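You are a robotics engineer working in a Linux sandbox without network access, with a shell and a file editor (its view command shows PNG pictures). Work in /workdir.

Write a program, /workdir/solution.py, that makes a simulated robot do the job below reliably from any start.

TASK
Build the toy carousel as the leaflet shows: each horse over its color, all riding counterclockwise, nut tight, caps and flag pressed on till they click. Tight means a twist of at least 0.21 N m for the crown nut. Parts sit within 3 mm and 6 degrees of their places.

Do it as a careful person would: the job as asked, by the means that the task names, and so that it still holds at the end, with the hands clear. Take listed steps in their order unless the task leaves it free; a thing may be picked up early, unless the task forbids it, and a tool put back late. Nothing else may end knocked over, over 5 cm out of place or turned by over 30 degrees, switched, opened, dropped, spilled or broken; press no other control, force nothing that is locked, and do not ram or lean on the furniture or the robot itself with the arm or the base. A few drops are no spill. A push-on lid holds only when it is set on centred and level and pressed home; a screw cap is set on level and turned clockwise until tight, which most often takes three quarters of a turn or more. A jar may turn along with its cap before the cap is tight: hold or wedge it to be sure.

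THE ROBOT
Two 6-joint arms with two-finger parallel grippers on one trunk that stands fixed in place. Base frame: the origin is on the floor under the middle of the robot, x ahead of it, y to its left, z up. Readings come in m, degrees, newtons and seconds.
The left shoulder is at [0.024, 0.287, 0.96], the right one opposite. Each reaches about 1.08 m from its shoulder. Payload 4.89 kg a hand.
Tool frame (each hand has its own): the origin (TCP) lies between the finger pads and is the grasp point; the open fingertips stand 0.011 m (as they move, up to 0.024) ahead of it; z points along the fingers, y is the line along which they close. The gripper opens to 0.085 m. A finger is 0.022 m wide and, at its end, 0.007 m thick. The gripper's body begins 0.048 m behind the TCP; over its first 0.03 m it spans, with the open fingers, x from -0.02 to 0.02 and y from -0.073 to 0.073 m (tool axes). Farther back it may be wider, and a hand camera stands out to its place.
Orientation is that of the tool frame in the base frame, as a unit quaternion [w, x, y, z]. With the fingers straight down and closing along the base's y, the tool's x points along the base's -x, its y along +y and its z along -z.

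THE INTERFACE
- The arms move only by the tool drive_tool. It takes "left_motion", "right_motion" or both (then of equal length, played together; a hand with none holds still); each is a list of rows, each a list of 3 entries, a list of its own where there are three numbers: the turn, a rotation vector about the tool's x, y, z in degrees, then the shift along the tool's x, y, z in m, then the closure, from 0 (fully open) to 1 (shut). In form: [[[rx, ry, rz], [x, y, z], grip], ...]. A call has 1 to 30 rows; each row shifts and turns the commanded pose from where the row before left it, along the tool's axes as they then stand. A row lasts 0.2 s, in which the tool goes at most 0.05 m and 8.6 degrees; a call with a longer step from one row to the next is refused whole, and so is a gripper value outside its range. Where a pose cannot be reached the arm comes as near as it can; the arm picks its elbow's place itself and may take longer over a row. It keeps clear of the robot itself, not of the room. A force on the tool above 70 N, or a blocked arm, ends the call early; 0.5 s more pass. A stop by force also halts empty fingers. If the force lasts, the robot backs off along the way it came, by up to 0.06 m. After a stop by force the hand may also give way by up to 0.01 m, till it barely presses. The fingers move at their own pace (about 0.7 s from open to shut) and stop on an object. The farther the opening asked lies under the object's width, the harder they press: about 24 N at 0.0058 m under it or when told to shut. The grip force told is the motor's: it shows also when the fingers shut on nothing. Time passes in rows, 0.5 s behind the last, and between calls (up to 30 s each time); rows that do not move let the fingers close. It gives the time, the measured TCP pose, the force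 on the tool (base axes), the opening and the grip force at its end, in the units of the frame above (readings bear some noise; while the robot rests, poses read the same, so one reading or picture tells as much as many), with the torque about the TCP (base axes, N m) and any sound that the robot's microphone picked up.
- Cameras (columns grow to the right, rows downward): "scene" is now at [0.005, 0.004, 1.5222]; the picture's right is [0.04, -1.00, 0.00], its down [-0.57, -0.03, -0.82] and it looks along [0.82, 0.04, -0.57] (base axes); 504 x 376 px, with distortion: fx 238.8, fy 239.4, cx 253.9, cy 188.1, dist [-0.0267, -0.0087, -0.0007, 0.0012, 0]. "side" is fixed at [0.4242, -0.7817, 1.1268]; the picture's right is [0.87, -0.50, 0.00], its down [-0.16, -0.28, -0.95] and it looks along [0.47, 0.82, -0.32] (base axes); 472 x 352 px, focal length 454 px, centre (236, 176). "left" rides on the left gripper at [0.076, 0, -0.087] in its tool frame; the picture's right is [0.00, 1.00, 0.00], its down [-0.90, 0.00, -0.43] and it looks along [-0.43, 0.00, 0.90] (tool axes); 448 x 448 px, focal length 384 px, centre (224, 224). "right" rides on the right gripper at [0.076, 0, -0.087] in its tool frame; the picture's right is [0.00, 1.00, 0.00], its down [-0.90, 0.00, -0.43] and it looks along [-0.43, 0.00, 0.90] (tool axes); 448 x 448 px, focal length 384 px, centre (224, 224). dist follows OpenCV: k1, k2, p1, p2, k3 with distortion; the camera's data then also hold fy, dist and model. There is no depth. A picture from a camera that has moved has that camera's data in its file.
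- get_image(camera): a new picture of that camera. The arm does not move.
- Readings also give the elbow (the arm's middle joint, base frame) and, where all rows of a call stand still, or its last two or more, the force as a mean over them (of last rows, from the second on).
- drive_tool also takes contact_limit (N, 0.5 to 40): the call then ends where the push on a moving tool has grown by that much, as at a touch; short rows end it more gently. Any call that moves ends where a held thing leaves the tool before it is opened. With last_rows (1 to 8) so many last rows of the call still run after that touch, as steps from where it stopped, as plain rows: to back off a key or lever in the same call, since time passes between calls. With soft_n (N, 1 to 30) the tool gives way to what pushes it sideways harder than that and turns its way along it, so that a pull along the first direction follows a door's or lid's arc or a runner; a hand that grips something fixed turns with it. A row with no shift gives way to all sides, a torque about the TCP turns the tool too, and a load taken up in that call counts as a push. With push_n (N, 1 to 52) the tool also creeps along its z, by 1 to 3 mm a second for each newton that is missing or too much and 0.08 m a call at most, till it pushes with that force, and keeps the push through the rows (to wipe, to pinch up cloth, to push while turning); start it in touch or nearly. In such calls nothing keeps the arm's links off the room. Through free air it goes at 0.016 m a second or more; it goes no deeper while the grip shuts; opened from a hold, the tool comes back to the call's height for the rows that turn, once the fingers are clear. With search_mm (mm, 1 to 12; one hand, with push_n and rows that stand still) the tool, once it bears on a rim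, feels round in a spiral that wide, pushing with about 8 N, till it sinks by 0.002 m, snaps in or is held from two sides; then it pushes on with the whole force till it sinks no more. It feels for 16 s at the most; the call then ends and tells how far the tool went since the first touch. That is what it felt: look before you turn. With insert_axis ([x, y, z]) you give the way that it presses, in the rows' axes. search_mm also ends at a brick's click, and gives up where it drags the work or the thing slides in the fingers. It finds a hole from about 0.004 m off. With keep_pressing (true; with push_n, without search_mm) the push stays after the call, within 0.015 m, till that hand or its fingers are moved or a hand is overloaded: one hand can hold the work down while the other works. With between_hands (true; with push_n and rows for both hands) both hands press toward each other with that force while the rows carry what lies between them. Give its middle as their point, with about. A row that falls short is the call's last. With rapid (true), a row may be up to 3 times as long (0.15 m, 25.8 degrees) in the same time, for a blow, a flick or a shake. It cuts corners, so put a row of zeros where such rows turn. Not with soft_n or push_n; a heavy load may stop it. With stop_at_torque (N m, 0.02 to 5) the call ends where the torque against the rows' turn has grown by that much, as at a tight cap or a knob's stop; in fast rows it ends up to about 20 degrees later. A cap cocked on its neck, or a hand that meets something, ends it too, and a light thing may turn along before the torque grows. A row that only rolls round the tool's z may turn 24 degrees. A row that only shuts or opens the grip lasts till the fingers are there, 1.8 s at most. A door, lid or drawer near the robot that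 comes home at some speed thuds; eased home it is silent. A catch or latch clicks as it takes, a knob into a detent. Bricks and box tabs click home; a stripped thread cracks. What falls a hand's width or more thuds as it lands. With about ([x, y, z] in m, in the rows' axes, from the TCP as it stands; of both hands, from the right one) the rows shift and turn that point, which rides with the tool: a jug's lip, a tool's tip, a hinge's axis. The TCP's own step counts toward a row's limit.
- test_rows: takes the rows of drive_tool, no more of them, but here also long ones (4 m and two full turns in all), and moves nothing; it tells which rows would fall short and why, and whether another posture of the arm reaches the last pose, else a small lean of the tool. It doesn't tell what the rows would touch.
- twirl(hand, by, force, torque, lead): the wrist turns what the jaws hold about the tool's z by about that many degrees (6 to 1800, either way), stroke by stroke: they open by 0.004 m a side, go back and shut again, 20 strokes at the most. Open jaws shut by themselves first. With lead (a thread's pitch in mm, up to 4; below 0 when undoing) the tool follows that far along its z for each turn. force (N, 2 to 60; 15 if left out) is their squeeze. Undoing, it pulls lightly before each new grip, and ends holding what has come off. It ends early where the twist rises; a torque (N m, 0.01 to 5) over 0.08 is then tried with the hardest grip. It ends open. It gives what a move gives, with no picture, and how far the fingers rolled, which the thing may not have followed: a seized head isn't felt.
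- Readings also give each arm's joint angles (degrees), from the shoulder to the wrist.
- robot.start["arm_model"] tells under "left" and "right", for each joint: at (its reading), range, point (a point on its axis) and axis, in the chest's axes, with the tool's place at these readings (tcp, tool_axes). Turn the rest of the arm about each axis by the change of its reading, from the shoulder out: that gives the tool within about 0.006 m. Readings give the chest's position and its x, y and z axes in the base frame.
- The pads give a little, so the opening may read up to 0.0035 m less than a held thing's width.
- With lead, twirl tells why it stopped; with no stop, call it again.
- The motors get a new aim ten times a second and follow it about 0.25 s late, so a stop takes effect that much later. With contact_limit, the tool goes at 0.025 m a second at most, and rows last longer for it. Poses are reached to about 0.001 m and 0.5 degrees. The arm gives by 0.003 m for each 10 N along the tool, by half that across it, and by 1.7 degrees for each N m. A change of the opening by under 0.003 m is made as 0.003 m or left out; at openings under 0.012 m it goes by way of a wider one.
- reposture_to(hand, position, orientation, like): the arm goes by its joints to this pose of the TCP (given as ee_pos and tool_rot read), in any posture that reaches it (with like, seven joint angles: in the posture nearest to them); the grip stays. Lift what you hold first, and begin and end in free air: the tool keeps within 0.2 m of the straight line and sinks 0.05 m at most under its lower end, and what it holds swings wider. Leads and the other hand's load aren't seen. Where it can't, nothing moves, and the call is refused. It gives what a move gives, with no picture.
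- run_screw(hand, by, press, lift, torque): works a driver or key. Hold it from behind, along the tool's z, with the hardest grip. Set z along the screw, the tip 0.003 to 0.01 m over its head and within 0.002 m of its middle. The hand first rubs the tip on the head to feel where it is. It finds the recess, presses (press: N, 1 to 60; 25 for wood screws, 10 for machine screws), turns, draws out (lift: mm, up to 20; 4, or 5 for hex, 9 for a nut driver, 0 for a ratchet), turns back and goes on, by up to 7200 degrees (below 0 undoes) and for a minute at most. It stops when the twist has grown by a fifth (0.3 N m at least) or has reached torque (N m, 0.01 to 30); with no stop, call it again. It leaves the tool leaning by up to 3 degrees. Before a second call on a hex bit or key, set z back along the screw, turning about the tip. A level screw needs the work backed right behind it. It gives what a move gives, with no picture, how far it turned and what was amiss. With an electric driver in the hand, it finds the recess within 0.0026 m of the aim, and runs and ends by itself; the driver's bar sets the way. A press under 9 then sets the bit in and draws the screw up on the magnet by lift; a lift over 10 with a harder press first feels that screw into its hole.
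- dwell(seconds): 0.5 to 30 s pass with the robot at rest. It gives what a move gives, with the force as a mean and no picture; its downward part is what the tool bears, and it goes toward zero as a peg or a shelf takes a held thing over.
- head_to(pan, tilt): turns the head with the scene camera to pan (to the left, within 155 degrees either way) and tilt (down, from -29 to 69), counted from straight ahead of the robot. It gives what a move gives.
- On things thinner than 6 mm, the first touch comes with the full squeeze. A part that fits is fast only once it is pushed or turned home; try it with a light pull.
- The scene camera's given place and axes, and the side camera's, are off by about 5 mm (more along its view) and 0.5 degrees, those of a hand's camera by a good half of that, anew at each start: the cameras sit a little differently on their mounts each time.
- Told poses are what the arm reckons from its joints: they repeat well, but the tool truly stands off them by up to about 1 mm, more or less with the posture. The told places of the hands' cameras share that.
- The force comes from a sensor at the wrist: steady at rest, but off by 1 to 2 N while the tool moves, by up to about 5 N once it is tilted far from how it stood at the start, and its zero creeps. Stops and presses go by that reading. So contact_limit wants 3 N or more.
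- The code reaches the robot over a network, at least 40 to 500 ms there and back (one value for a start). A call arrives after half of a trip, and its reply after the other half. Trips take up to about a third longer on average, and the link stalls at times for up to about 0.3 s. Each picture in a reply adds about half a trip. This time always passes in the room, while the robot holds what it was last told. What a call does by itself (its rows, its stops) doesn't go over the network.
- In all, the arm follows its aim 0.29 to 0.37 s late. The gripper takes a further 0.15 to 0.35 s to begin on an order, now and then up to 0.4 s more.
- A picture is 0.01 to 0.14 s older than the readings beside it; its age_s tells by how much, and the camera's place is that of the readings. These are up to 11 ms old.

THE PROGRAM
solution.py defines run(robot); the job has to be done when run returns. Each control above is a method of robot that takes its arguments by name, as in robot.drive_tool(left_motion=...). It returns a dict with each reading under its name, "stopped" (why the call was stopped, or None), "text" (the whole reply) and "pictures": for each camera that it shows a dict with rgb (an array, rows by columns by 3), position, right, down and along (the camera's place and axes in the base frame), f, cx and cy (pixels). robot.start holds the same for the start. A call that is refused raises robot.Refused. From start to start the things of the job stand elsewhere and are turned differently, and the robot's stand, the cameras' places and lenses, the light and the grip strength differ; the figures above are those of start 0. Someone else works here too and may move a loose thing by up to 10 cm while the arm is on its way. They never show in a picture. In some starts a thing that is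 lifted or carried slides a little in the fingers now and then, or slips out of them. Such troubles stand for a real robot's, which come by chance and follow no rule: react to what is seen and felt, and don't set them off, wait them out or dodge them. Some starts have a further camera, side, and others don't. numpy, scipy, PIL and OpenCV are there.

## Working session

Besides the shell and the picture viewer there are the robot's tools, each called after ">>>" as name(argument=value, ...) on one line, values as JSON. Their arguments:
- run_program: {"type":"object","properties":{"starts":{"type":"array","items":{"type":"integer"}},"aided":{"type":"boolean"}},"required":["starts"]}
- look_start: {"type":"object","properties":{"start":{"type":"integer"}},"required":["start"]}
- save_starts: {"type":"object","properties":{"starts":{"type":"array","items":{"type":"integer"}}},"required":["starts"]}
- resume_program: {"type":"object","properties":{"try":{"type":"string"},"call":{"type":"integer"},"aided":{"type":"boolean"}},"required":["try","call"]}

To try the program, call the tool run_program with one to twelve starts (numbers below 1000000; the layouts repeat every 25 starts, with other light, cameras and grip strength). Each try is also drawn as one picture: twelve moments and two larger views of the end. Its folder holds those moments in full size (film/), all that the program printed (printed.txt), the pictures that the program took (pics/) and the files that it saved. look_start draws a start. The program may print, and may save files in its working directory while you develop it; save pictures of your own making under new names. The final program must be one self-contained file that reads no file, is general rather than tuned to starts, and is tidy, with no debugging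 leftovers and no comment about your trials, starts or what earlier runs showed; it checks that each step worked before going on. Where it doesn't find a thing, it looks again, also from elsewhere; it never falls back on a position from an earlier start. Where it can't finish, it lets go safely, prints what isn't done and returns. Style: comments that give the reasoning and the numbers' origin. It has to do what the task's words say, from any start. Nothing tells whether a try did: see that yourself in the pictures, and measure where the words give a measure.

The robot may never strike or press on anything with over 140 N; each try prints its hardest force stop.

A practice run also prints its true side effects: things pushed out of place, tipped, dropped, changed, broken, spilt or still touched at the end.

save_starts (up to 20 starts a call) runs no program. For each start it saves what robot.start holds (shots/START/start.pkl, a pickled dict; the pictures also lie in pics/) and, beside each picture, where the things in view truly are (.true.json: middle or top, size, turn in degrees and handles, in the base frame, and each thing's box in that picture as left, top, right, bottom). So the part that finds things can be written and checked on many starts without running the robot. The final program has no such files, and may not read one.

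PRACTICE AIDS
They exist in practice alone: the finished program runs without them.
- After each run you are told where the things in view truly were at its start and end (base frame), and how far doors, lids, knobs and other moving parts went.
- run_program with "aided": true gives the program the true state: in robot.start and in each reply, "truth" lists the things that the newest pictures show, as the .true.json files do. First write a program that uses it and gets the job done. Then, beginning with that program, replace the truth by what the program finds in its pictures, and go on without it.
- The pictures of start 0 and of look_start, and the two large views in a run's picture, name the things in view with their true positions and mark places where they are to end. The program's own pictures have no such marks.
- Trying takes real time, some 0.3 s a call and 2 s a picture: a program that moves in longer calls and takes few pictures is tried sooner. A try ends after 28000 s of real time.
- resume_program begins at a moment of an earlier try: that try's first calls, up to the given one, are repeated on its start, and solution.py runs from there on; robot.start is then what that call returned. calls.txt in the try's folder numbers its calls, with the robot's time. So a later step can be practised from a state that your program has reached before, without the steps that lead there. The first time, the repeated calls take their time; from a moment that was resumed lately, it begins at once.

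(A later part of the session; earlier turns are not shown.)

>>> run_program(starts=[97,99,100,101,102,103,104,105,106,107,108,109], aided=true)

```text
start 97: the program ran to its end; ended at 1337 s after 486 calls; force stops 0; side effects: none; picture: runs/027_start97/film.png
truly, at the start (base frame, m): carousel deck middle [0.837, 0.077, 0.843], turned -86.0 degrees; center column middle [0.657, 0.413, 0.792], turned 50.0 degrees; horse pole middle [0.953, -0.074, 0.799], turned 174.0 degrees; carousel horse middle [0.698, -0.113, 0.772], turned -61.0 degrees; horse pole middle [0.948, -0.122, 0.799], turned 174.0 degrees; carousel horse middle [0.802, -0.107, 0.772], turned -113.0 degrees; horse pole middle [0.943, -0.17, 0.799], turned 174.0 degrees; carousel horse middle [0.777, -0.279, 0.772], turned 106.0 degrees; horse pole middle [0.938, -0.217, 0.799], turned 174.0 degrees; carousel horse middle [0.824, -0.3, 0.772], turned -90.0 degrees; horse pole middle [0.932, -0.265, 0.799], turned 174.0 degrees; carousel horse middle [0.866, -0.107, 0.772], turned 82.0 degrees; striped canopy middle [0.828, 0.445, 0.768], turned 95.0 degrees; pole cap middle [0.701, -0.233, 0.748], turned -122.0 degrees; pole cap middle [0.876, -0.352, 0.748], turned 21.0 degrees; pole cap middle [0.856, -0.234, 0.748], turned -12.0 degrees
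truly, at the end (base frame, m): carousel deck middle [0.837, 0.077, 0.843], turned -86.0 degrees; center column middle [0.837, 0.076, 0.822], turned 41.0 degrees; carousel horse middle [0.765, 0.072, 0.816], turned -87.0 degrees; horse pole middle [0.765, 0.072, 0.804], turned -147.0 degrees; carousel horse middle [0.82, 0.007, 0.816], turned -13.0 degrees; carousel horse middle [0.898, 0.039, 0.816], turned 59.0 degrees; horse pole middle [0.82, 0.007, 0.804], turned -174.0 degrees; carousel horse middle [0.892, 0.124, 0.817], turned 131.0 degrees; horse pole middle [0.898, 0.039, 0.804], turned 177.0 degrees; carousel horse middle [0.81, 0.144, 0.816], turned -158.0 degrees; striped canopy middle [0.837, 0.077, 0.892], turned 74.0 degrees; pole cap middle [0.82, 0.007, 0.857], turned 24.0 degrees; crown nut middle [0.837, 0.077, 0.926], turned 64.0 degrees; carousel flag middle [0.837, 0.069, 0.958], turned -86.0 degrees

start 99: the program ran to its end; ended at 1323 s after 533 calls; force stops 0; side effects: none; picture: runs/027_start99/film.png
truly, at the start (base frame, m): carousel deck middle [0.812, 0.1, 0.843], turned -90.0 degrees; center column middle [0.648, -0.039, 0.792], turned -166.0 degrees; horse pole middle [0.92, -0.102, 0.799], turned 179.0 degrees; carousel horse middle [0.765, -0.103, 0.772], turned -87.0 degrees; horse pole middle [0.919, -0.15, 0.799], turned 179.0 degrees; carousel horse middle [0.843, -0.081, 0.772], turned -83.0 degrees; horse pole middle [0.918, -0.198, 0.799], turned 179.0 degrees; carousel horse middle [0.728, -0.182, 0.772], turned 89.0 degrees; horse pole middle [0.918, -0.246, 0.799], turned 179.0 degrees; carousel horse middle [0.802, -0.317, 0.772], turned -94.0 degrees; horse pole middle [0.917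, -0.294, 0.799], turned 179.0 degrees; carousel horse middle [0.83, -0.203, 0.772], turned 97.0 degrees; striped canopy middle [0.803, 0.349, 0.768], turned 92.0 degrees; pole cap middle [0.803, -0.04, 0.748], turned -143.0 degrees; pole cap middle [0.672, 0.058, 0.748], turned 81.0 degrees; pole cap middle [0.762, -0.266, 0.748], turned 25.0 degrees
truly, at the end (base frame, m): carousel deck middle [0.812, 0.1, 0.843], turned -90.0 degrees; center column middle [0.812, 0.1, 0.822], turned -136.0 degrees; carousel horse middle [0.74, 0.099, 0.816], turned -90.0 degrees; horse pole middle [0.74, 0.099, 0.804], turned -141.0 degrees; carousel horse middle [0.791, 0.031, 0.816], turned -18.0 degrees; horse pole middle [0.79, 0.031, 0.804], turned -158.0 degrees; carousel horse middle [0.871, 0.058, 0.816], turned 53.0 degrees; carousel horse middle [0.871, 0.142, 0.816], turned 126.0 degrees; horse pole middle [0.871, 0.058, 0.804], turned -125.0 degrees; carousel horse middle [0.789, 0.168, 0.817], turned -161.0 degrees; striped canopy middle [0.812, 0.1, 0.892], turned 80.0 degrees; crown nut middle [0.812, 0.1, 0.926], turned -43.0 degrees; carousel flag middle [0.812, 0.091, 0.958], turned -90.0 degrees
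Trouble: the fingers missed the cap
Trouble: the canopy slipped out of the fingers

start 100: the program ran to its end; ended at 1150 s after 467 calls; force stops 0; side effects: none; picture: runs/027_start100/film.png
truly, at the start (base frame, m): carousel deck middle [0.801, 0.078, 0.843], turned -92.0 degrees; center column middle [0.646, 0.474, 0.792], turned -134.0 degrees; horse pole middle [0.914, -0.098, 0.799], turned -175.0 degrees; carousel horse middle [0.68, -0.13, 0.772], turned -66.0 degrees; horse pole middle [0.918, -0.146, 0.799], turned -175.0 degrees; carousel horse middle [0.732, -0.097, 0.772], turned -91.0 degrees; horse pole middle [0.922, -0.194, 0.799], turned -175.0 degrees; carousel horse middle [0.636, -0.227, 0.772], turned 95.0 degrees; horse pole middle [0.926, -0.241, 0.799], turned -175.0 degrees; carousel horse middle [0.806, -0.315, 0.772], turned -94.0 degrees; horse pole middle [0.93, -0.289, 0.799], turned -175.0 degrees; carousel horse middle [0.851, -0.123, 0.772], turned 117.0 degrees; striped canopy middle [0.877, 0.377, 0.768], turned 86.0 degrees; pole cap middle [0.733, -0.265, 0.748], turned -81.0 degrees; pole cap middle [1.055, -0.149, 0.748], turned 108.0 degrees; pole cap middle [0.746, -0.224, 0.748], turned -113.0 degrees
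truly, at the end (base frame, m): carousel deck middle [0.8, 0.078, 0.843], turned -92.0 degrees; center column middle [0.8, 0.078, 0.822], turned -174.0 degrees; horse pole middle [0.859, 0.119, 0.804], turned 156.0 degrees; carousel horse middle [0.729, 0.08, 0.816], turned -92.0 degrees; horse pole middle [0.858, 0.034, 0.804], turned -159.0 degrees; carousel horse middle [0.775, 0.01, 0.816], turned -21.0 degrees; horse pole middle [0.78, 0.146, 0.804], turned -115.0 degrees; carousel horse middle [0.859, 0.035, 0.817], turned 51.0 degrees; carousel horse middle [0.858, 0.12, 0.817], turned 124.0 degrees; horse pole middle [0.729, 0.08, 0.804], turned -142.0 degrees; carousel horse middle [0.78, 0.146, 0.817], turned -164.0 degrees; striped canopy middle [0.8, 0.077, 0.892], turned 63.0 degrees; pole cap middle [0.78, 0.146, 0.858], turned -35.0 degrees; crown nut middle [0.8, 0.078, 0.926], turned 73.0 degrees; carousel flag middle [0.8, 0.069, 0.958], turned -93.0 degrees

start 101: the program ran to its end; ended at 1262 s after 547 calls; force stops 0; side effects: none; picture: runs/027_start101/film.png
truly, at the start (base frame, m): carousel deck middle [0.785, 0.063, 0.843], turned 97.0 degrees; center column middle [0.626, 0.147, 0.792], turned 76.0 degrees; horse pole middle [0.938, -0.179, 0.799], turned 170.0 degrees; carousel horse middle [0.703, -0.122, 0.772], turned -104.0 degrees; horse pole middle [0.93, -0.226, 0.799], turned 170.0 degrees; carousel horse middle [0.949, -0.082, 0.772], turned -89.0 degrees; horse pole middle [0.921, -0.273, 0.799], turned 170.0 degrees; carousel horse middle [0.759, -0.214, 0.772], turned 67.0 degrees; horse pole middle [0.913, -0.32, 0.799], turned 170.0 degrees; carousel horse middle [0.841, -0.35, 0.772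], turned -75.0 degrees; horse pole middle [0.905, -0.368, 0.799], turned 170.0 degrees; carousel horse middle [0.854, -0.205, 0.772], turned 86.0 degrees; striped canopy middle [0.858, 0.371, 0.768], turned -88.0 degrees; pole cap middle [0.998, -0.191, 0.748], turned -93.0 degrees; pole cap middle [0.751, -0.107, 0.748], turned 102.0 degrees; pole cap middle [0.807, -0.28, 0.748], turned 58.0 degrees
truly, at the end (base frame, m): carousel deck middle [0.784, 0.063, 0.843], turned 98.0 degrees; center column middle [0.784, 0.063, 0.822], turned 78.0 degrees; horse pole middle [0.721, 0.097, 0.804], turned -163.0 degrees; carousel horse middle [0.856, 0.074, 0.816], turned 98.0 degrees; carousel horse middle [0.796, 0.135, 0.817], turned 171.0 degrees; horse pole middle [0.796, 0.134, 0.804], turned -150.0 degrees; carousel horse middle [0.721, 0.097, 0.816], turned -117.0 degrees; carousel horse middle [0.733, 0.013, 0.816], turned -46.0 degrees; carousel horse middle [0.816, -0.001, 0.816], turned 25.0 degrees; striped canopy middle [0.784, 0.064, 0.892], turned -110.0 degrees; pole cap middle [0.72, 0.097, 0.857], turned -171.0 degrees; pole cap middle [0.796, 0.134, 0.858], turned 13.0 degrees; crown nut middle [0.784, 0.063, 0.926], turned -60.0 degrees; carousel flag middle [0.786, 0.071, 0.958], turned 77.0 degrees
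Trouble: the column slipped out of the fingers

start 102: the program ran to its end; ended at 1550 s after 577 calls; force stops 0; side effects: none; picture: runs/027_start102/film.png
truly, at the start (base frame, m): carousel deck middle [0.848, 0.044, 0.843], turned 0.0 degrees; center column middle [0.651, 0.036, 0.792], turned 39.0 degrees; horse pole middle [0.928, -0.14, 0.799], turned 179.0 degrees; carousel horse middle [0.704, -0.144, 0.772], turned -106.0 degrees; horse pole middle [0.927, -0.188, 0.799], turned 179.0 degrees; carousel horse middle [0.808, -0.132, 0.772], turned -96.0 degrees; horse pole middle [0.926, -0.236, 0.799], turned 179.0 degrees; carousel horse middle [0.738, -0.263, 0.772], turned 76.0 degrees; horse pole middle [0.925, -0.284, 0.799], turned 179.0 degrees; carousel horse middle [0.803, -0.35, 0.772], turned -81.0 degrees; horse pole middle [0.924, -0.332, 0.799], turned 179.0 degrees; carousel horse middle [0.864, -0.293, 0.772], turned 69.0 degrees; striped canopy middle [0.827, 0.373, 0.768], turned 115.0 degrees; pole cap middle [0.652, -0.055, 0.748], turned -124.0 degrees; pole cap middle [0.636, -0.338, 0.748], turned -84.0 degrees; pole cap middle [0.989, -0.095, 0.748], turned 178.0 degrees
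truly, at the end (base frame, m): carousel deck middle [0.846, 0.047, 0.843], turned 1.0 degrees; center column middle [0.846, 0.047, 0.822], turned 34.0 degrees; horse pole middle [0.886, 0.107, 0.804], turned -173.0 degrees; carousel horse middle [0.849, -0.025, 0.816], turned 3.0 degrees; horse pole middle [0.779, 0.023, 0.804], turned -151.0 degrees; carousel horse middle [0.916, 0.028, 0.816], turned 73.0 degrees; horse pole middle [0.802, 0.103, 0.804], turned -111.0 degrees; carousel horse middle [0.886, 0.107, 0.817], turned 145.0 degrees; horse pole middle [0.849, -0.025, 0.804], turned -147.0 degrees; carousel horse middle [0.801, 0.102, 0.817], turned -141.0 degrees; horse pole middle [0.916, 0.027, 0.804], turned -167.0 degrees; carousel horse middle [0.779, 0.023, 0.816], turned -71.0 degrees; striped canopy middle [0.827, 0.373, 0.768], turned 115.0 degrees; pole cap middle [0.885, 0.108, 0.858], turned -147.0 degrees; pole cap middle [0.8, 0.102, 0.858], turned 167.0 degrees; pole cap middle [0.849, -0.025, 0.857], turned -141.0 degrees
Trouble: the column slipped out of the fingers
Trouble: the cap did not stay in its place
Trouble: the cap slipped out of the fingers
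Trouble: no way was found to bring a cap to its place
Trouble: no way was found to bring a cap to its place
Trouble: no way was found to bring a cap to its place
Trouble: no way was found to bring a cap to its place
Trouble: no way was found to bring a cap to its place
Trouble: no way was found to bring a cap to its place
Trouble: no way was found to bring a cap to its place
Trouble: no way was found to bring a cap to its place
Trouble: no way was found to bring a cap to its place
Trouble: no way was found to bring a cap to its place
Trouble: no way was found to bring a cap to its place
Trouble: no way was found to bring a cap to its place
Giving up: no way was found to bring a cap to its place
Not done: cap (1 of 5).
Not done: canopy (1 of 1).
Not done: nut (1 of 1).
Not done: flag (1 of 1).

start 103: the program ran to its end; ended at 1513 s after 508 calls; force stops 0; side effects: none; picture: runs/027_start103/film.png
truly, at the start (base frame, m): carousel deck middle [0.807, 0.089, 0.843], turned -76.0 degrees; center column middle [0.693, 0.315, 0.792], turned -60.0 degrees; horse pole middle [0.937, -0.101, 0.799], turned 168.0 degrees; carousel horse middle [0.633, -0.065, 0.772], turned -65.0 degrees; horse pole middle [0.927, -0.148, 0.799], turned 168.0 degrees; carousel horse middle [0.745, -0.098, 0.772], turned -62.0 degrees; horse pole middle [0.916, -0.195, 0.799], turned 168.0 degrees; carousel horse middle [0.778, -0.188, 0.772], turned 130.0 degrees; horse pole middle [0.906, -0.241, 0.799], turned 168.0 degrees; carousel horse middle [0.823, -0.304, 0.772], turned -101.0 degrees; horse pole middle [0.896, -0.288, 0.799], turned 168.0 degrees; carousel horse middle [0.838, -0.201, 0.772], turned 93.0 degrees; striped canopy middle [0.856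, 0.355, 0.768], turned -175.0 degrees; pole cap middle [0.596, 0.014, 0.748], turned -162.0 degrees; pole cap middle [0.665, -0.281, 0.748], turned 1.0 degrees; pole cap middle [0.604, 0.075, 0.748], turned 20.0 degrees
truly, at the end (base frame, m): carousel deck middle [0.807, 0.089, 0.843], turned -77.0 degrees; center column middle [0.806, 0.089, 0.822], turned -71.0 degrees; horse pole middle [0.737, 0.072, 0.804], turned -166.0 degrees; carousel horse middle [0.737, 0.072, 0.816], turned -76.0 degrees; horse pole middle [0.769, 0.151, 0.804], turned -137.0 degrees; carousel horse middle [0.801, 0.018, 0.816], turned -6.0 degrees; carousel horse middle [0.853, 0.145, 0.817], turned 139.0 degrees; carousel horse middle [0.769, 0.15, 0.816], turned -149.0 degrees; striped canopy middle [0.807, 0.09, 0.892], turned 169.0 degrees; crown nut middle [0.807, 0.089, 0.926], turned 50.0 degrees; carousel flag middle [0.809, 0.081, 0.958], turned -77.0 degrees
Trouble: the yellow horse slipped out of the fingers

start 104: the program ran to its end; ended at 1271 s after 491 calls; force stops 0; side effects: none; picture: runs/027_start104/film.png
truly, at the start (base frame, m): carousel deck middle [0.843, -0.029, 0.843], turned -110.0 degrees; center column middle [0.672, 0.181, 0.792], turned -110.0 degrees; horse pole middle [0.892, -0.226, 0.799], turned -178.0 degrees; carousel horse middle [0.759, -0.301, 0.772], turned -110.0 degrees; horse pole middle [0.894, -0.274, 0.799], turned -178.0 degrees; carousel horse middle [0.82, -0.234, 0.772], turned -60.0 degrees; horse pole middle [0.895, -0.322, 0.799], turned -178.0 degrees; carousel horse middle [0.683, -0.304, 0.772], turned 132.0 degrees; horse pole middle [0.897, -0.37, 0.799], turned -178.0 degrees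; carousel horse middle [0.814, -0.479, 0.772], turned -82.0 degrees; horse pole middle [0.899, -0.418, 0.799], turned -178.0 degrees; carousel horse middle [0.957, -0.25, 0.772], turned 78.0 degrees; striped canopy middle [0.852, 0.266, 0.768], turned 158.0 degrees; pole cap middle [0.743, -0.392, 0.748], turned -71.0 degrees; pole cap middle [0.674, -0.384, 0.748], turned 112.0 degrees; pole cap middle [0.68, -0.204, 0.748], turned 75.0 degrees
truly, at the end (base frame, m): carousel deck middle [0.842, -0.028, 0.843], turned -110.0 degrees; center column middle [0.842, -0.028, 0.822], turned -118.0 degrees; horse pole middle [0.912, -0.008, 0.804], turned -114.0 degrees; carousel horse middle [0.773, -0.007, 0.817], turned -110.0 degrees; horse pole middle [0.883, -0.088, 0.804], turned -175.0 degrees; carousel horse middle [0.799, -0.086, 0.816], turned -38.0 degrees; horse pole middle [0.844, 0.044, 0.804], turned -123.0 degrees; carousel horse middle [0.883, -0.088, 0.816], turned 34.0 degrees; horse pole middle [0.798, -0.085, 0.804], turned -168.0 degrees; carousel horse middle [0.912, -0.008, 0.816], turned 107.0 degrees; carousel horse middle [0.844, 0.044, 0.816], turned 177.0 degrees; striped canopy middle [0.842, -0.029, 0.892], turned 132.0 degrees; pole cap middle [0.799, -0.086, 0.857], turned 16.0 degrees; crown nut middle [0.842, -0.028, 0.926], turned -165.0 degrees; carousel flag middle [0.839, -0.036, 0.958], turned -109.0 degrees
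Trouble: the nut slipped out of the fingers

start 105: the program ran to its end; ended at 1915 s after 699 calls; force stops 0; side effects: cs pole1 on the floor; cs bead1 on the floor; cs green on the floor; picture: runs/027_start105/film.png
truly, at the start (base frame, m): carousel deck middle [0.824, -0.011, 0.843], turned 4.0 degrees; center column middle [0.645, 0.341, 0.792], turned 3.0 degrees; horse pole middle [0.957, -0.212, 0.799], turned -179.0 degrees; carousel horse middle [0.789, -0.235, 0.772], turned -109.0 degrees; horse pole middle [0.957, -0.26, 0.799], turned -179.0 degrees; carousel horse middle [0.905, -0.214, 0.772], turned -97.0 degrees; horse pole middle [0.958, -0.308, 0.799], turned -179.0 degrees; carousel horse middle [0.693, -0.231, 0.772], turned 112.0 degrees; horse pole middle [0.959, -0.356, 0.799], turned -179.0 degrees; carousel horse middle [0.722, -0.357, 0.772], turned -58.0 degrees; horse pole middle [0.96, -0.404, 0.799], turned -179.0 degrees; carousel horse middle [0.826, -0.342, 0.772], turned 74.0 degrees; striped canopy middle [0.835, 0.32, 0.768], turned -3.0 degrees; pole cap middle [0.67, -0.447, 0.748], turned -132.0 degrees; pole cap middle [0.677, -0.109, 0.748], turned 85.0 degrees; pole cap middle [0.65, -0.348, 0.748], turned -110.0 degrees
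truly, at the end (base frame, m): carousel deck middle [0.816, -0.024, 0.843], turned -5.0 degrees; center column middle [0.816, -0.025, 0.822], turned 7.0 degrees; horse pole middle [0.745, -0.04, 0.804], turned -168.0 degrees; carousel horse middle [0.81, -0.096, 0.816], turned -4.0 degrees; horse pole middle [0.716, 0.501, 0.023], turned 25.0 degrees; carousel horse middle [0.883, -0.051, 0.817], turned 66.0 degrees; horse pole middle [0.809, -0.096, 0.804], turned -175.0 degrees; carousel horse middle [0.862, 0.031, 0.817], turned 139.0 degrees; horse pole middle [0.862, 0.031, 0.804], turned -172.0 degrees; carousel horse middle [0.68, 0.503, 0.033], turned 175.0 degrees; horse pole middle [0.882, -0.051, 0.804], turned 178.0 degrees; carousel horse middle [0.745, -0.04, 0.816], turned -77.0 degrees; striped canopy middle [0.835, 0.32, 0.768], turned -3.0 degrees; pole cap middle [0.745, -0.04, 0.857], turned -149.0 degrees; pole cap middle [0.883, -0.05, 0.858], turned -25.0 degrees; pole cap middle [0.86, 0.032, 0.858], turned 117.0 degrees
Trouble: a pose was out of reach
Trouble: the green horse is no longer in its place
Trouble: the green horse was not found
Trouble: the green horse was not found
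Trouble: the green horse was not found
Trouble: the green horse was not found
Trouble: the green horse was not found
Trouble: the green horse was not found
Trouble: the green horse was not found
Trouble: the green horse was not found
Trouble: the green horse was not found
Trouble: the green horse was not found
Trouble: the green horse was not found
Giving up: the green horse was not found
Not done: horse (1 of 5).
Not done: canopy (1 of 1).
Not done: nut (1 of 1).
Not done: flag (1 of 1).

start 106: the program ran to its end; ended at 1218 s after 455 calls; force stops 0; side effects: none; picture: runs/027_start106/film.png
truly, at the start (base frame, m): carousel deck middle [0.834, -0.021, 0.843], turned -86.0 degrees; center column middle [0.665, 0.03, 0.792], turned -110.0 degrees; horse pole middle [0.911, -0.21, 0.799], turned 175.0 degrees; carousel horse middle [0.759, -0.239, 0.772], turned -125.0 degrees; horse pole middle [0.907, -0.258, 0.799], turned 175.0 degrees; carousel horse middle [0.835, -0.207, 0.772], turned -85.0 degrees; horse pole middle [0.902, -0.306, 0.799], turned 175.0 degrees; carousel horse middle [0.629, -0.267, 0.772], turned 95.0 degrees; horse pole middle [0.897, -0.354, 0.799], turned 175.0 degrees; carousel horse middle [0.817, -0.418, 0.772], turned -116.0 degrees; horse pole middle [0.893, -0.401, 0.799], turned 175.0 degrees; carousel horse middle [0.831, -0.324, 0.772], turned 97.0 degrees; striped canopy middle [0.848, 0.259, 0.768], turned -97.0 degrees; pole cap middle [0.685, -0.344, 0.748], turned 129.0 degrees; pole cap middle [0.625, -0.181, 0.748], turned -87.0 degrees; pole cap middle [1.102, -0.22, 0.748], turned -130.0 degrees
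truly, at the end (base frame, m): carousel deck middle [0.833, -0.02, 0.843], turned -86.0 degrees; center column middle [0.833, -0.02, 0.822], turned -116.0 degrees; horse pole middle [0.761, -0.026, 0.804], turned -165.0 degrees; carousel horse middle [0.762, -0.026, 0.816], turned -86.0 degrees; horse pole middle [0.805, 0.046, 0.804], turned -128.0 degrees; carousel horse middle [0.816, -0.091, 0.816], turned -14.0 degrees; carousel horse middle [0.887, 0.027, 0.816], turned 130.0 degrees; carousel horse middle [0.803, 0.045, 0.817], turned -158.0 degrees; striped canopy middle [0.833, -0.021, 0.892], turned -125.0 degrees; crown nut middle [0.833, -0.02, 0.926], turned -70.0 degrees; carousel flag middle [0.834, -0.029, 0.958], turned -86.0 degrees

start 107: the program ran to its end; ended at 1207 s after 501 calls; force stops 0; side effects: none; picture: runs/027_start107/film.png
truly, at the start (base frame, m): carousel deck middle [0.85, 0.014, 0.843], turned -78.0 degrees; center column middle [0.716, 0.188, 0.792], turned 111.0 degrees; horse pole middle [0.91, -0.206, 0.799], turned -150.0 degrees; carousel horse middle [0.705, -0.255, 0.772], turned -95.0 degrees; horse pole middle [0.934, -0.248, 0.799], turned -150.0 degrees; carousel horse middle [0.821, -0.197, 0.772], turned -64.0 degrees; horse pole middle [0.957, -0.29, 0.799], turned -150.0 degrees; carousel horse middle [0.761, -0.398, 0.772], turned 126.0 degrees; horse pole middle [0.981, -0.331, 0.799], turned -150.0 degrees; carousel horse middle [0.853, -0.416, 0.772], turned -85.0 degrees; horse pole middle [1.005, -0.373, 0.799], turned -150.0 degrees; carousel horse middle [0.77, -0.273, 0.772], turned 88.0 degrees; striped canopy middle [0.791, 0.359, 0.768], turned 166.0 degrees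; pole cap middle [0.637, -0.345, 0.748], turned 79.0 degrees; pole cap middle [0.689, -0.185, 0.748], turned -67.0 degrees; pole cap middle [0.962, -0.439, 0.748], turned 41.0 degrees
truly, at the end (base frame, m): carousel deck middle [0.833, 0.016, 0.843], turned -78.0 degrees; center column middle [0.832, 0.016, 0.822], turned 107.0 degrees; carousel horse middle [0.763, 0.0, 0.816], turned -77.0 degrees; carousel horse middle [0.826, -0.055, 0.816], turned -5.0 degrees; horse pole middle [0.826, -0.056, 0.804], turned -137.0 degrees; horse pole middle [0.763, 0.0, 0.804], turned -118.0 degrees; carousel horse middle [0.795, 0.078, 0.817], turned -148.0 degrees; striped canopy middle [0.832, 0.016, 0.892], turned 144.0 degrees; crown nut middle [0.833, 0.016, 0.926], turned 115.0 degrees; carousel flag middle [0.834, 0.008, 0.958], turned -77.0 degrees
Trouble: the green horse does not get to its place as it is held
Trouble: the flag has to be taken in another way

start 108: the program ran to its end; ended at 1227 s after 456 calls; force stops 0; side effects: none; picture: runs/027_start108/film.png
truly, at the start (base frame, m): carousel deck middle [0.815, 0.079, 0.843], turned 84.0 degrees; center column middle [0.629, 0.143, 0.792], turned 96.0 degrees; horse pole middle [0.895, -0.137, 0.799], turned -178.0 degrees; carousel horse middle [0.638, -0.101, 0.772], turned -113.0 degrees; horse pole middle [0.896, -0.185, 0.799], turned -178.0 degrees; carousel horse middle [0.777, -0.136, 0.772], turned -68.0 degrees; horse pole middle [0.898, -0.233, 0.799], turned -178.0 degrees; carousel horse middle [0.656, -0.254, 0.772], turned 66.0 degrees; horse pole middle [0.899, -0.281, 0.799], turned -178.0 degrees; carousel horse middle [0.729, -0.285, 0.772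], turned -80.0 degrees; horse pole middle [0.901, -0.329, 0.799], turned -178.0 degrees; carousel horse middle [0.833, -0.248, 0.772], turned 111.0 degrees; striped canopy middle [0.871, 0.355, 0.768], turned 168.0 degrees; pole cap middle [0.606, -0.357, 0.748], turned 18.0 degrees; pole cap middle [0.932, -0.089, 0.748], turned -163.0 degrees; pole cap middle [0.713, -0.187, 0.748], turned -90.0 degrees
truly, at the end (base frame, m): carousel deck middle [0.814, 0.079, 0.843], turned 84.0 degrees; center column middle [0.814, 0.079, 0.822], turned 88.0 degrees; horse pole middle [0.76, 0.127, 0.804], turned -163.0 degrees; carousel horse middle [0.76, 0.127, 0.816], turned -133.0 degrees; carousel horse middle [0.752, 0.042, 0.816], turned -58.0 degrees; carousel horse middle [0.83, 0.008, 0.816], turned 13.0 degrees; striped canopy middle [0.814, 0.079, 0.892], turned 146.0 degrees; crown nut middle [0.814, 0.079, 0.926], turned 50.0 degrees; carousel flag middle [0.815, 0.087, 0.958], turned 85.0 degrees

start 109: the program ran to its end; ended at 1268 s after 471 calls; force stops 0; side effects: none; picture: runs/027_start109/film.png
truly, at the start (base frame, m): carousel deck middle [0.817, 0.059, 0.843], turned -94.0 degrees; center column middle [0.643, 0.139, 0.792], turned -165.0 degrees; horse pole middle [0.92, -0.171, 0.799], turned 171.0 degrees; carousel horse middle [0.78, -0.201, 0.772], turned -89.0 degrees; horse pole middle [0.913, -0.218, 0.799], turned 171.0 degrees; carousel horse middle [0.826, -0.112, 0.772], turned -83.0 degrees; horse pole middle [0.905, -0.266, 0.799], turned 171.0 degrees; carousel horse middle [0.685, -0.322, 0.772], turned 113.0 degrees; horse pole middle [0.898, -0.313, 0.799], turned 171.0 degrees;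 carousel horse middle [0.77, -0.315, 0.772], turned -98.0 degrees; horse pole middle [0.89, -0.36, 0.799], turned 171.0 degrees; carousel horse middle [0.73, -0.221, 0.772], turned 94.0 degrees; striped canopy middle [0.859, 0.307, 0.768], turned -176.0 degrees; pole cap middle [1.058, -0.199, 0.748], turned 48.0 degrees; pole cap middle [0.828, -0.32, 0.748], turned 140.0 degrees; pole cap middle [0.82, -0.359, 0.748], turned 103.0 degrees
truly, at the end (base frame, m): carousel deck middle [0.817, 0.059, 0.843], turned -94.0 degrees; center column middle [0.817, 0.059, 0.822], turned -175.0 degrees; horse pole middle [0.745, 0.063, 0.804], turned -155.0 degrees; carousel horse middle [0.745, 0.063, 0.816], turned -94.0 degrees; horse pole middle [0.791, -0.008, 0.804], turned 179.0 degrees; carousel horse middle [0.79, -0.008, 0.816], turned -21.0 degrees; carousel horse middle [0.873, 0.013, 0.816], turned 50.0 degrees; horse pole middle [0.872, 0.013, 0.804], turned -179.0 degrees; carousel horse middle [0.878, 0.098, 0.816], turned 122.0 degrees; carousel horse middle [0.798, 0.129, 0.816], turned -165.0 degrees; striped canopy middle [0.817, 0.059, 0.892], turned 171.0 degrees; pole cap middle [0.745, 0.063, 0.857], turned -7.0 degrees; pole cap middle [0.791, -0.008, 0.857], turned 131.0 degrees; crown nut middle [0.817, 0.059, 0.926], turned 65.0 degrees; carousel flag middle [0.816, 0.051, 0.958], turned -94.0 degrees
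Trouble: the fingers missed the cap
```

```bash
cd /workdir; n=$(grep -n "out of reach" runs/027_start105/dev.txt | head -1 | cut -d: -f1); sed -n "$((n-45)),$((n+30))p" runs/027_start105/dev.txt | sed 's/  */ /g' | cut -c1-260
```

```text
 595.4 down4 free h 1.6 xy-entry [ 0.3 -0. ] xy-seat [-0.5 0.8] F [-0.8 -1.6 0.8]
 598.3 push z 878.3 F [-1.1 -1. 4.3]
 599.9 push z 878.4 F [-0.8 -1.3 7.5]
 601.4 push z 878.0 F [-1.1 -1.4 10.7]
 603.0 push z 877.8 F [-0.6 -1.1 15.3]
 604.5 | 266 drive_tool heard: snap
 604.5 push z 877.0 F [-1.4 -1. 16.7]
 607.8 look#64 l c269 0.5s deck s0.99 h0.43 n84 d[ 0. 0. -0.2] l0.0 E[0.7 0.3 0.4] t0 y-0 ; cap@yellow s0.99 h1.00 n59 d[ 0.3 -0.3 -0.2] l0.3 E[186.6 158.7 109.6] t0
 607.8 PLAN cap pink right cost 3.7 tilt 22/22 1.9s
 619.6 look#65 r c273 0.2s cap s1.00 h1.00 n58 d[ 1. -0.3 -0.7] l0.0 E[ 0.9 -0. -0.1] t0
 625.8 picked w17.8
 629.1 look#66 r c278 0.6s *cap@pink s0.97 h0.54 n26 d[-0. 0.1 -0.5] l0.2 E[0.4 0.1 0.2] t0 ; deck s1.00 h0.54 n97 d[-0.5 -0.2 0.3] l0.0 E[ 0.2 0.2 -0. ] t0 y-1 ; pole@pink s0.88 h0.93 n54 d[-1.1 -0.5 0.3] l0.3 E[-0.1 0.2 0.2] t0
 635.8 down4 free h 1.6 xy-entry [0.7 0.1] xy-seat [ 1.1 -0.2] F [-1.7 0.9 -1.3]
 638.6 push z 877.3 F [-1.3 0.8 2. ]
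 640.2 push z 877.1 F [-1.3 1. 5. ]
 641.7 push z 876.3 F [-1.5 0.8 7. ]
 643.3 push z 876.1 F [-1.4 0.9 9.9]
 644.8 | 286 drive_tool heard: snap
 644.8 push z 875.1 F [-1.9 0.1 12. ]
 648.1 look#67 r c289 0.5s deck s1.00 h0.50 n88 d[ 0.1 -0.2 0. ] l0.0 E[ 0.4 0. -0. ] t0 y-1 ; cap@pink s0.91 h1.00 n64 d[0.8 0.1 0. ] l0.4 E[0.4 0.4 0.2] t0
 648.1 PLAN cap green right cost 3.1 tilt 15/15 1.3s
 655.2 look#68 r c293 0.4s deck s1.00 h0.60 n75 d[ 0.1 -0.3 -0.2] l0.0 E[ 0.5 -0.3 -0.2] t0 y-0 ; cap s1.00 h1.00 n53 d[ 0.4 -0.2 0. ] l0.0 E[ 0.8 0. -0.1] t0
 661.6 picked w18.1
 666.0 look#69 r c298 0.5s *cap@green s1.00 h0.62 n24 d[ 0. -0. -0.1] l0.6 E[ 0.9 0.4 -0.3] t0 ; deck s1.00 h0.19 n38 d[ 0. 0.5 -0.4] l0.0 E[ 0.5 0.2 -0.5] t0 y-0 ; pole@green s1.00 h0.96 n54 d[ 0.8 1.6 -0.4] l2.0 E[ 0.8 -0.1 -0.3] t2
 668.0 look#70 r c300 0.5s *cap@green s0.97 h0.60 n24 d[ 0.1 0. -0.2] l0.2 E[-0.3 0.4 -0.6] t0 ; deck s1.00 h0.20 n39 d[-0.2 0.1 -0.1] l0.0 E[ 0.3 0.2 -0.7] t0 y-0 ; pole@green s0.91 h0.96 n55 d[-0.3 0.1 -0.1] l2.0 E[ 0.5 -0.1 -0.4] t2
 674.7 down4 free h 2.1 xy-entry [0. 0.4] xy-seat [2.5 3.1] F [-0.7 0. 0.6]
 677.8 push z 877.0 F [-0.6 0.1 4.9]
 679.3 push z 876.9 F [-0.6 0.1 8.7]
 680.8 push z 876.8 F [-0.6 0.1 11.5]
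 682.4 | 307 drive_tool heard: snap
 682.4 push z 875.5 F [-0.9 -0.1 13.2]
 685.7 look#71 r c310 0.4s deck s0.99 h0.19 n39 d[-0.1 -0.1 -0.2] l0.0 E[ 0.2 0.2 -0.9] t0 y-0 ; cap@green s0.90 h1.00 n57 d[ 0.4 0.6 -0.2] l0.4 E[ 0.7 1.2 -0.7] t0
 685.7 PLAN cap white right cost 4.3 tilt 23/23 0.5s
 694.2 look#72 r c314 0.2s cap s1.00 h1.00 n58 d[ 0.4 -0.1 0. ] l0.0 E[ 0.6 0.4 -0.1] t0
 700.4 picked w18.1
 704.4 look#73 r c319 0.4s *cap@white s0.95 h0.65 n30 d[-0.2 0.1 -0.4] l0.2 E[ 1. -0. 0.] t1 ; deck s0.99 h0.56 n98 d[ 0.2 -0.3 0.6] l0.0 E[ 0.4 -0.1 -0.3] t0 y-1 ; pole@white s0.90 h0.97 n58 d[ 0.4 -0.9 0.7] l0.4 E[0.4 0.2 0. ] t0
 710.9 down4 free h 1.6 xy-entry [ 0.9 -0.4] xy-seat [ 0.7 -1.1] F [-0.7 0.6 0.4]
 713.8 push z 876.8 F [-0.9 0.8 4.1]
 715.3 push z 876.7 F [-1. 0.8 7.3]
 716.9 push z 876.5 F [-1.1 0.9 10. ]
 718.4 | 326 drive_tool heard: snap
 718.4 push z 875.1 F [-1.2 0.6 11.2]
 721.7 look#74 r c329 0.4s deck s1.00 h0.52 n84 d[-0. 0.1 0.1] l0.0 E[ 0.4 -0. -0.1] t0 y-1 ; cap@white s0.95 h1.00 n64 d[ 0.4 -0.6 0.1] l0.4 E[ 0.9 -0. 0.1] t0
 728.5 look#75 r c333 1.5s deck s0.99 h0.68 n130 d[-0.2 -0. -0.2] l0.0 E[ 0.3 -0.1 -0.3] t0 y-1 ; blue horse s0.94 h0.98 n164 d[-0.1 -0. -0.2] l0.6 E[ 0.5 -0.1 0.3] t0 y-0 ; yellow horse s0.97 h0.99 n115 d[-0.2 0.4 -0.2] l0.4 E[1. 0.2 0.3] t0 y-0 ; pink horse 
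 742.5 look#76 l c337 0.6s deck s1.00 h0.61 n102 d[-0. -0.3 0.7] l0.0 E[ 0.3 -0.4 0.3] t0 y-0 ; green horse s0.95 h1.00 n86 d[-0.4 -1. 0.7] l0.3 E[ 0.4 -0.8 1. ] t0 y0
 751.5 | 341 drive_tool left hand out of reach, approached as far as the arm can: row 8 (row 8: joint 6 at its end (1 is at the shoulder); short by 0.002 m and 8.0 degrees)
 751.5 PRINT Trouble: a pose was out of reach
 763.9 found#77 deck [815.9 -24.1 739.7] lean 0 E[-0.1 -0.1 -0.3] t0 y-1
 763.9 look#77 r c345 1.5s deck s0.25 h0.67 n143 d[ -8.4 -12.7 -0.7] l0.0 E[-0.1 -0.1 -0.3] t0 y-1
 769.1 look#78 r c347 1.6s deck s1.00 h0.81 n157 d[-0.2 -0. -0.2] l0.0 E[-0.3 -0.2 -0.5] t0 y-0 ; blue horse s0.89 h0.98 n129 d[ 0.3 1.3 -0.3] l1.9 E[-0. 0.4 -0.9] t2 y-0 ; yellow horse s0.97 h0.96 n113 d[-1.7 1. -0.3] l1.8 E[ 0. 0.3 -0.9] t2 y-0 ; pink horse 
 777.5 | 349 drive_tool heard: thud, thud, thud
 781.8 look#79 l c351 3.7s deck s0.99 h0.89 n205 d[0.3 0. 0.9] l0.0 E[ 0. -0.1 0.3] t0 y-1 ; green horse s0.10 h0.98 n135 d[0.3 0. 0.9] l0.3 E[-82.6 7. -0. ] t2 y-109 ; white horse s0.83 h1.00 n135 d[ 0. -0.4 0.9] l0.3 E[ 0.4 -0.4 1. ] t0 y-0
 788.3 look#80 l c353 3.4s deck s0.99 h0.96 n174 d[-0.2 0.1 0. ] l0.0 E[-0.2 -0. 0.4] t0 y-0 ; green horse s0.19 h0.97 n112 d[-0.3 0.1 0. ] l0.3 E[-82.9 7. 0. ] t2 y-109
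 794.1 look#81 l c355 3.4s deck s1.00 h0.81 n163 d[-0.2 0.3 0.1] l0.0 E[-0.4 0.2 0.5] t0 y-0 ; green horse s0.10 h0.98 n149 d[-0.1 0.3 0.1] l0.3 E[-83. 7.3 0.1] t2 y-109
 800.2 look#82 l c357 3.4s deck s1.00 h0.88 n253 d[ 0.2 -0.3 -0.5] l0.0 E[-0.2 -0. 0.1] t0 y-1 ; green horse s0.12 h0.96 n134 d[ 0.2 -0.3 -0.5] l0.3 E[-82.8 7.1 -0.3] t2 y-109
 800.2 PRINT Trouble: the green horse is no longer in its place
 800.2 FIND green horse
 806.2 look#83 l c359 0.4s deck s0.99 h0.96 n194 d[-0.3 0.3 0.3] l0.0 E[-0.6 0.3 0.4] t0 y-1
 819.5 look#84 l c361 0.4s deck s1.00 h0.93 n188 d[ 0.2 -0.1 0.2] l0.0 E[-0.3 0.2 0.5] t0 y-1
 827.4 look#85 l c363 0.3s deck s1.00 h0.91 n198 d[ 0.3 -0.2 -0.4] l0.0 E[-0. 0. 0.2] t0 y-0
 840.0 look#86 l c365 0.3s deck s1.00 h0.93 n219 d[-0.2 -0.2 -0. ] l0.0 E[-0.2 -0.2 0.2] t0 y-1
 844.6 look#87 l c367 0.2s deck s1.00 h0.87 n161 d[-0.6 0.2 0.3] l0.0 E[-0.9 0. 0.4] t0 y-0
 849.2 look#88 l c369 0.1s 
 851.6 look#89 l c371 0.1s 
 854.6 look#90 l c373 0.4s deck s1.00 h0.51 n134 d[ 0.1 0.3 -0. ] l0.0 E[-0.7 0.4 0.4] t0 y-0
 873.3 look#91 r c376 0.3s deck s0.99 h0.92 n216 d[ 0.9 -0.9 -0.7] l0.0 E[ 0.2 -0.5 -0.3] t0 y-1
 878.7 look#92 r c378 0.1s 
 881.2 look#93 r c380 0.1s 
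 884.2 look#94 r c382 0.3s deck s1.00 h0.47 n111 d[-0.1 0.2 0. ] l0.0 E[ 0.1 -0.3 -0.2] t0 y-1
 884.2 PRINT Trouble: the green horse was not found
 884.2 FIND green horse
 893.5 look#95 l c385 0.4s deck s1.00 h0.94 n191 d[-0.4 0.2 0.6] l0.0 E[-0.3 -0.1 0.3] t0 y-1
 906.0 look#96 l c387 0.4s deck s0.99 h0.92 n183 d[0.1 0.2 0.2] l0.0 E[-0.2 0.1 0.5] t0 y-1
 913.6 look#97 l c389 0.3s deck s0.99 h0.92 n201 d[ 0.1 -0.1 -0.3] l0.0 E[-0.1 -0. 0.2] t0 y-0
 926.7 look#98 l c391 0.4s deck s1.00 h0.93 n221 d[-0.1 -0.2 -0. ] l0.0 E[-0.2 -0.2 0.2] t0 y-1
 931.9 look#99 l c393 0.4s deck s1.00 h0.85 n161 d[-0.3 -0. 0.3] l0.0 E[-0.5 -0.2 0.5] t0 y-0
```

View /workdir/runs/027_start105/film.png

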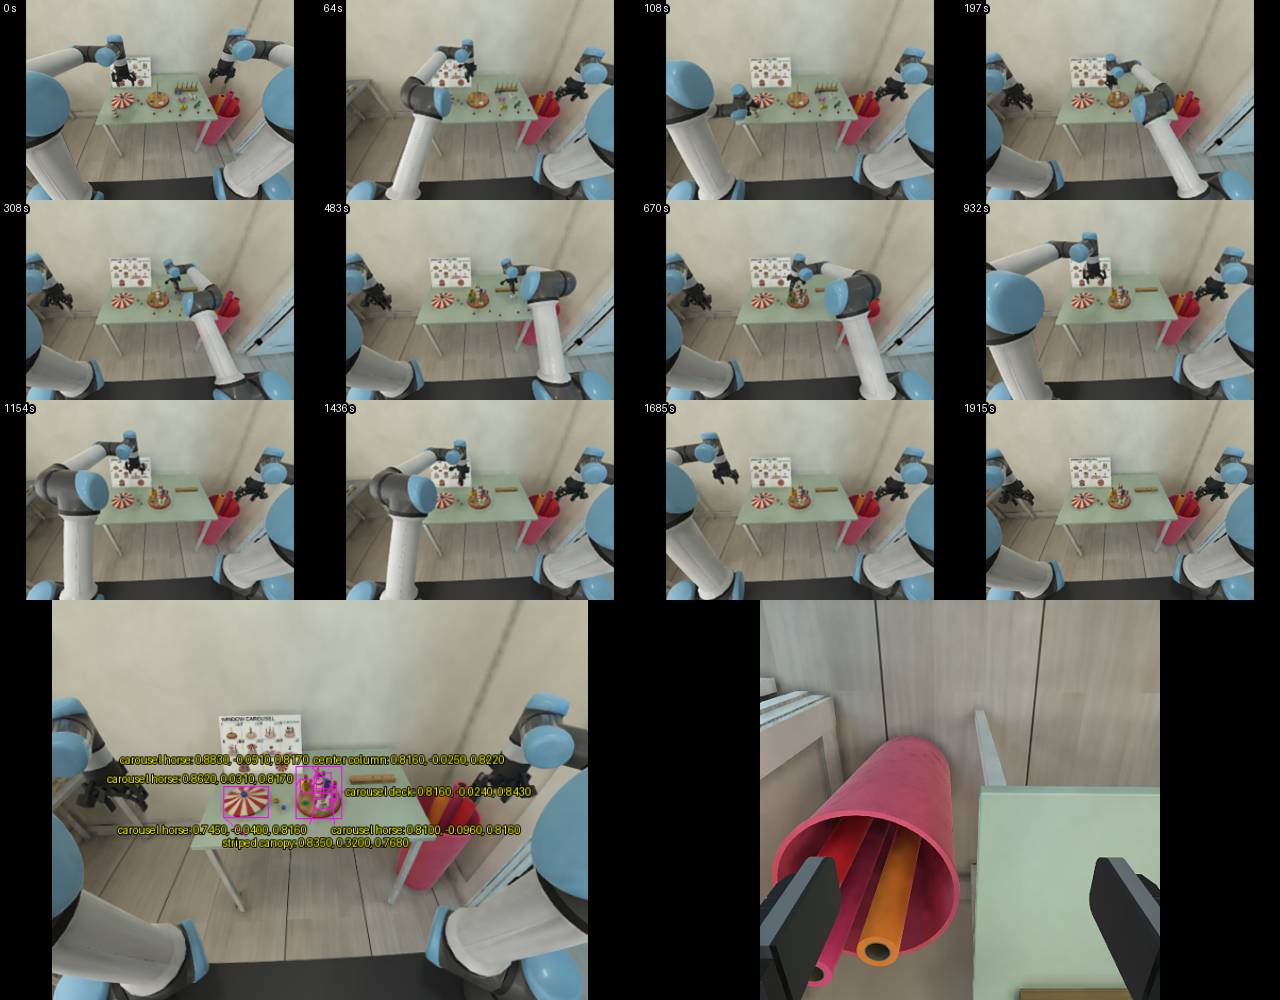

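```bash
cd /workdir; sed -n '333,352p' runs/027_start105/calls.txt | cut -c1-420; ls runs/027_start105; cat tmp/show.py; cd tmp; OMP_NUM_THREADS=1 python show.py 027_start105 75 76 77 78 79 80
```

```text
333 728.6 s get_image
334 736.1 s drive_tool
335 737.4 s drive_tool
336 742.5 s drive_tool
337 742.6 s get_image
338 744.9 s drive_tool
339 747.6 s drive_tool
340 749.2 s drive_tool
341 751.5 s drive_tool
342 755.6 s drive_tool
343 759.3 s drive_tool
344 763.9 s drive_tool
345 764.1 s get_image
346 769.1 s drive_tool
347 769.2 s get_image
348 775.4 s drive_tool
349 777.5 s drive_tool
350 781.8 s drive_tool
351 781.9 s get_image
352 788.3 s drive_tool
calls.txt
dev.txt
end_scene.pkl
end_side.pkl
film
film.png
pics
printed.txt
solution.py
states.pkl
"""python show.py run n n n ..."""
from dat import *
S=states(sys.argv[1]); ns=[int(a) for a in sys.argv[2:]]
montage([restore(S[n])[3].rgb for n in ns],min(len(ns),3))
```

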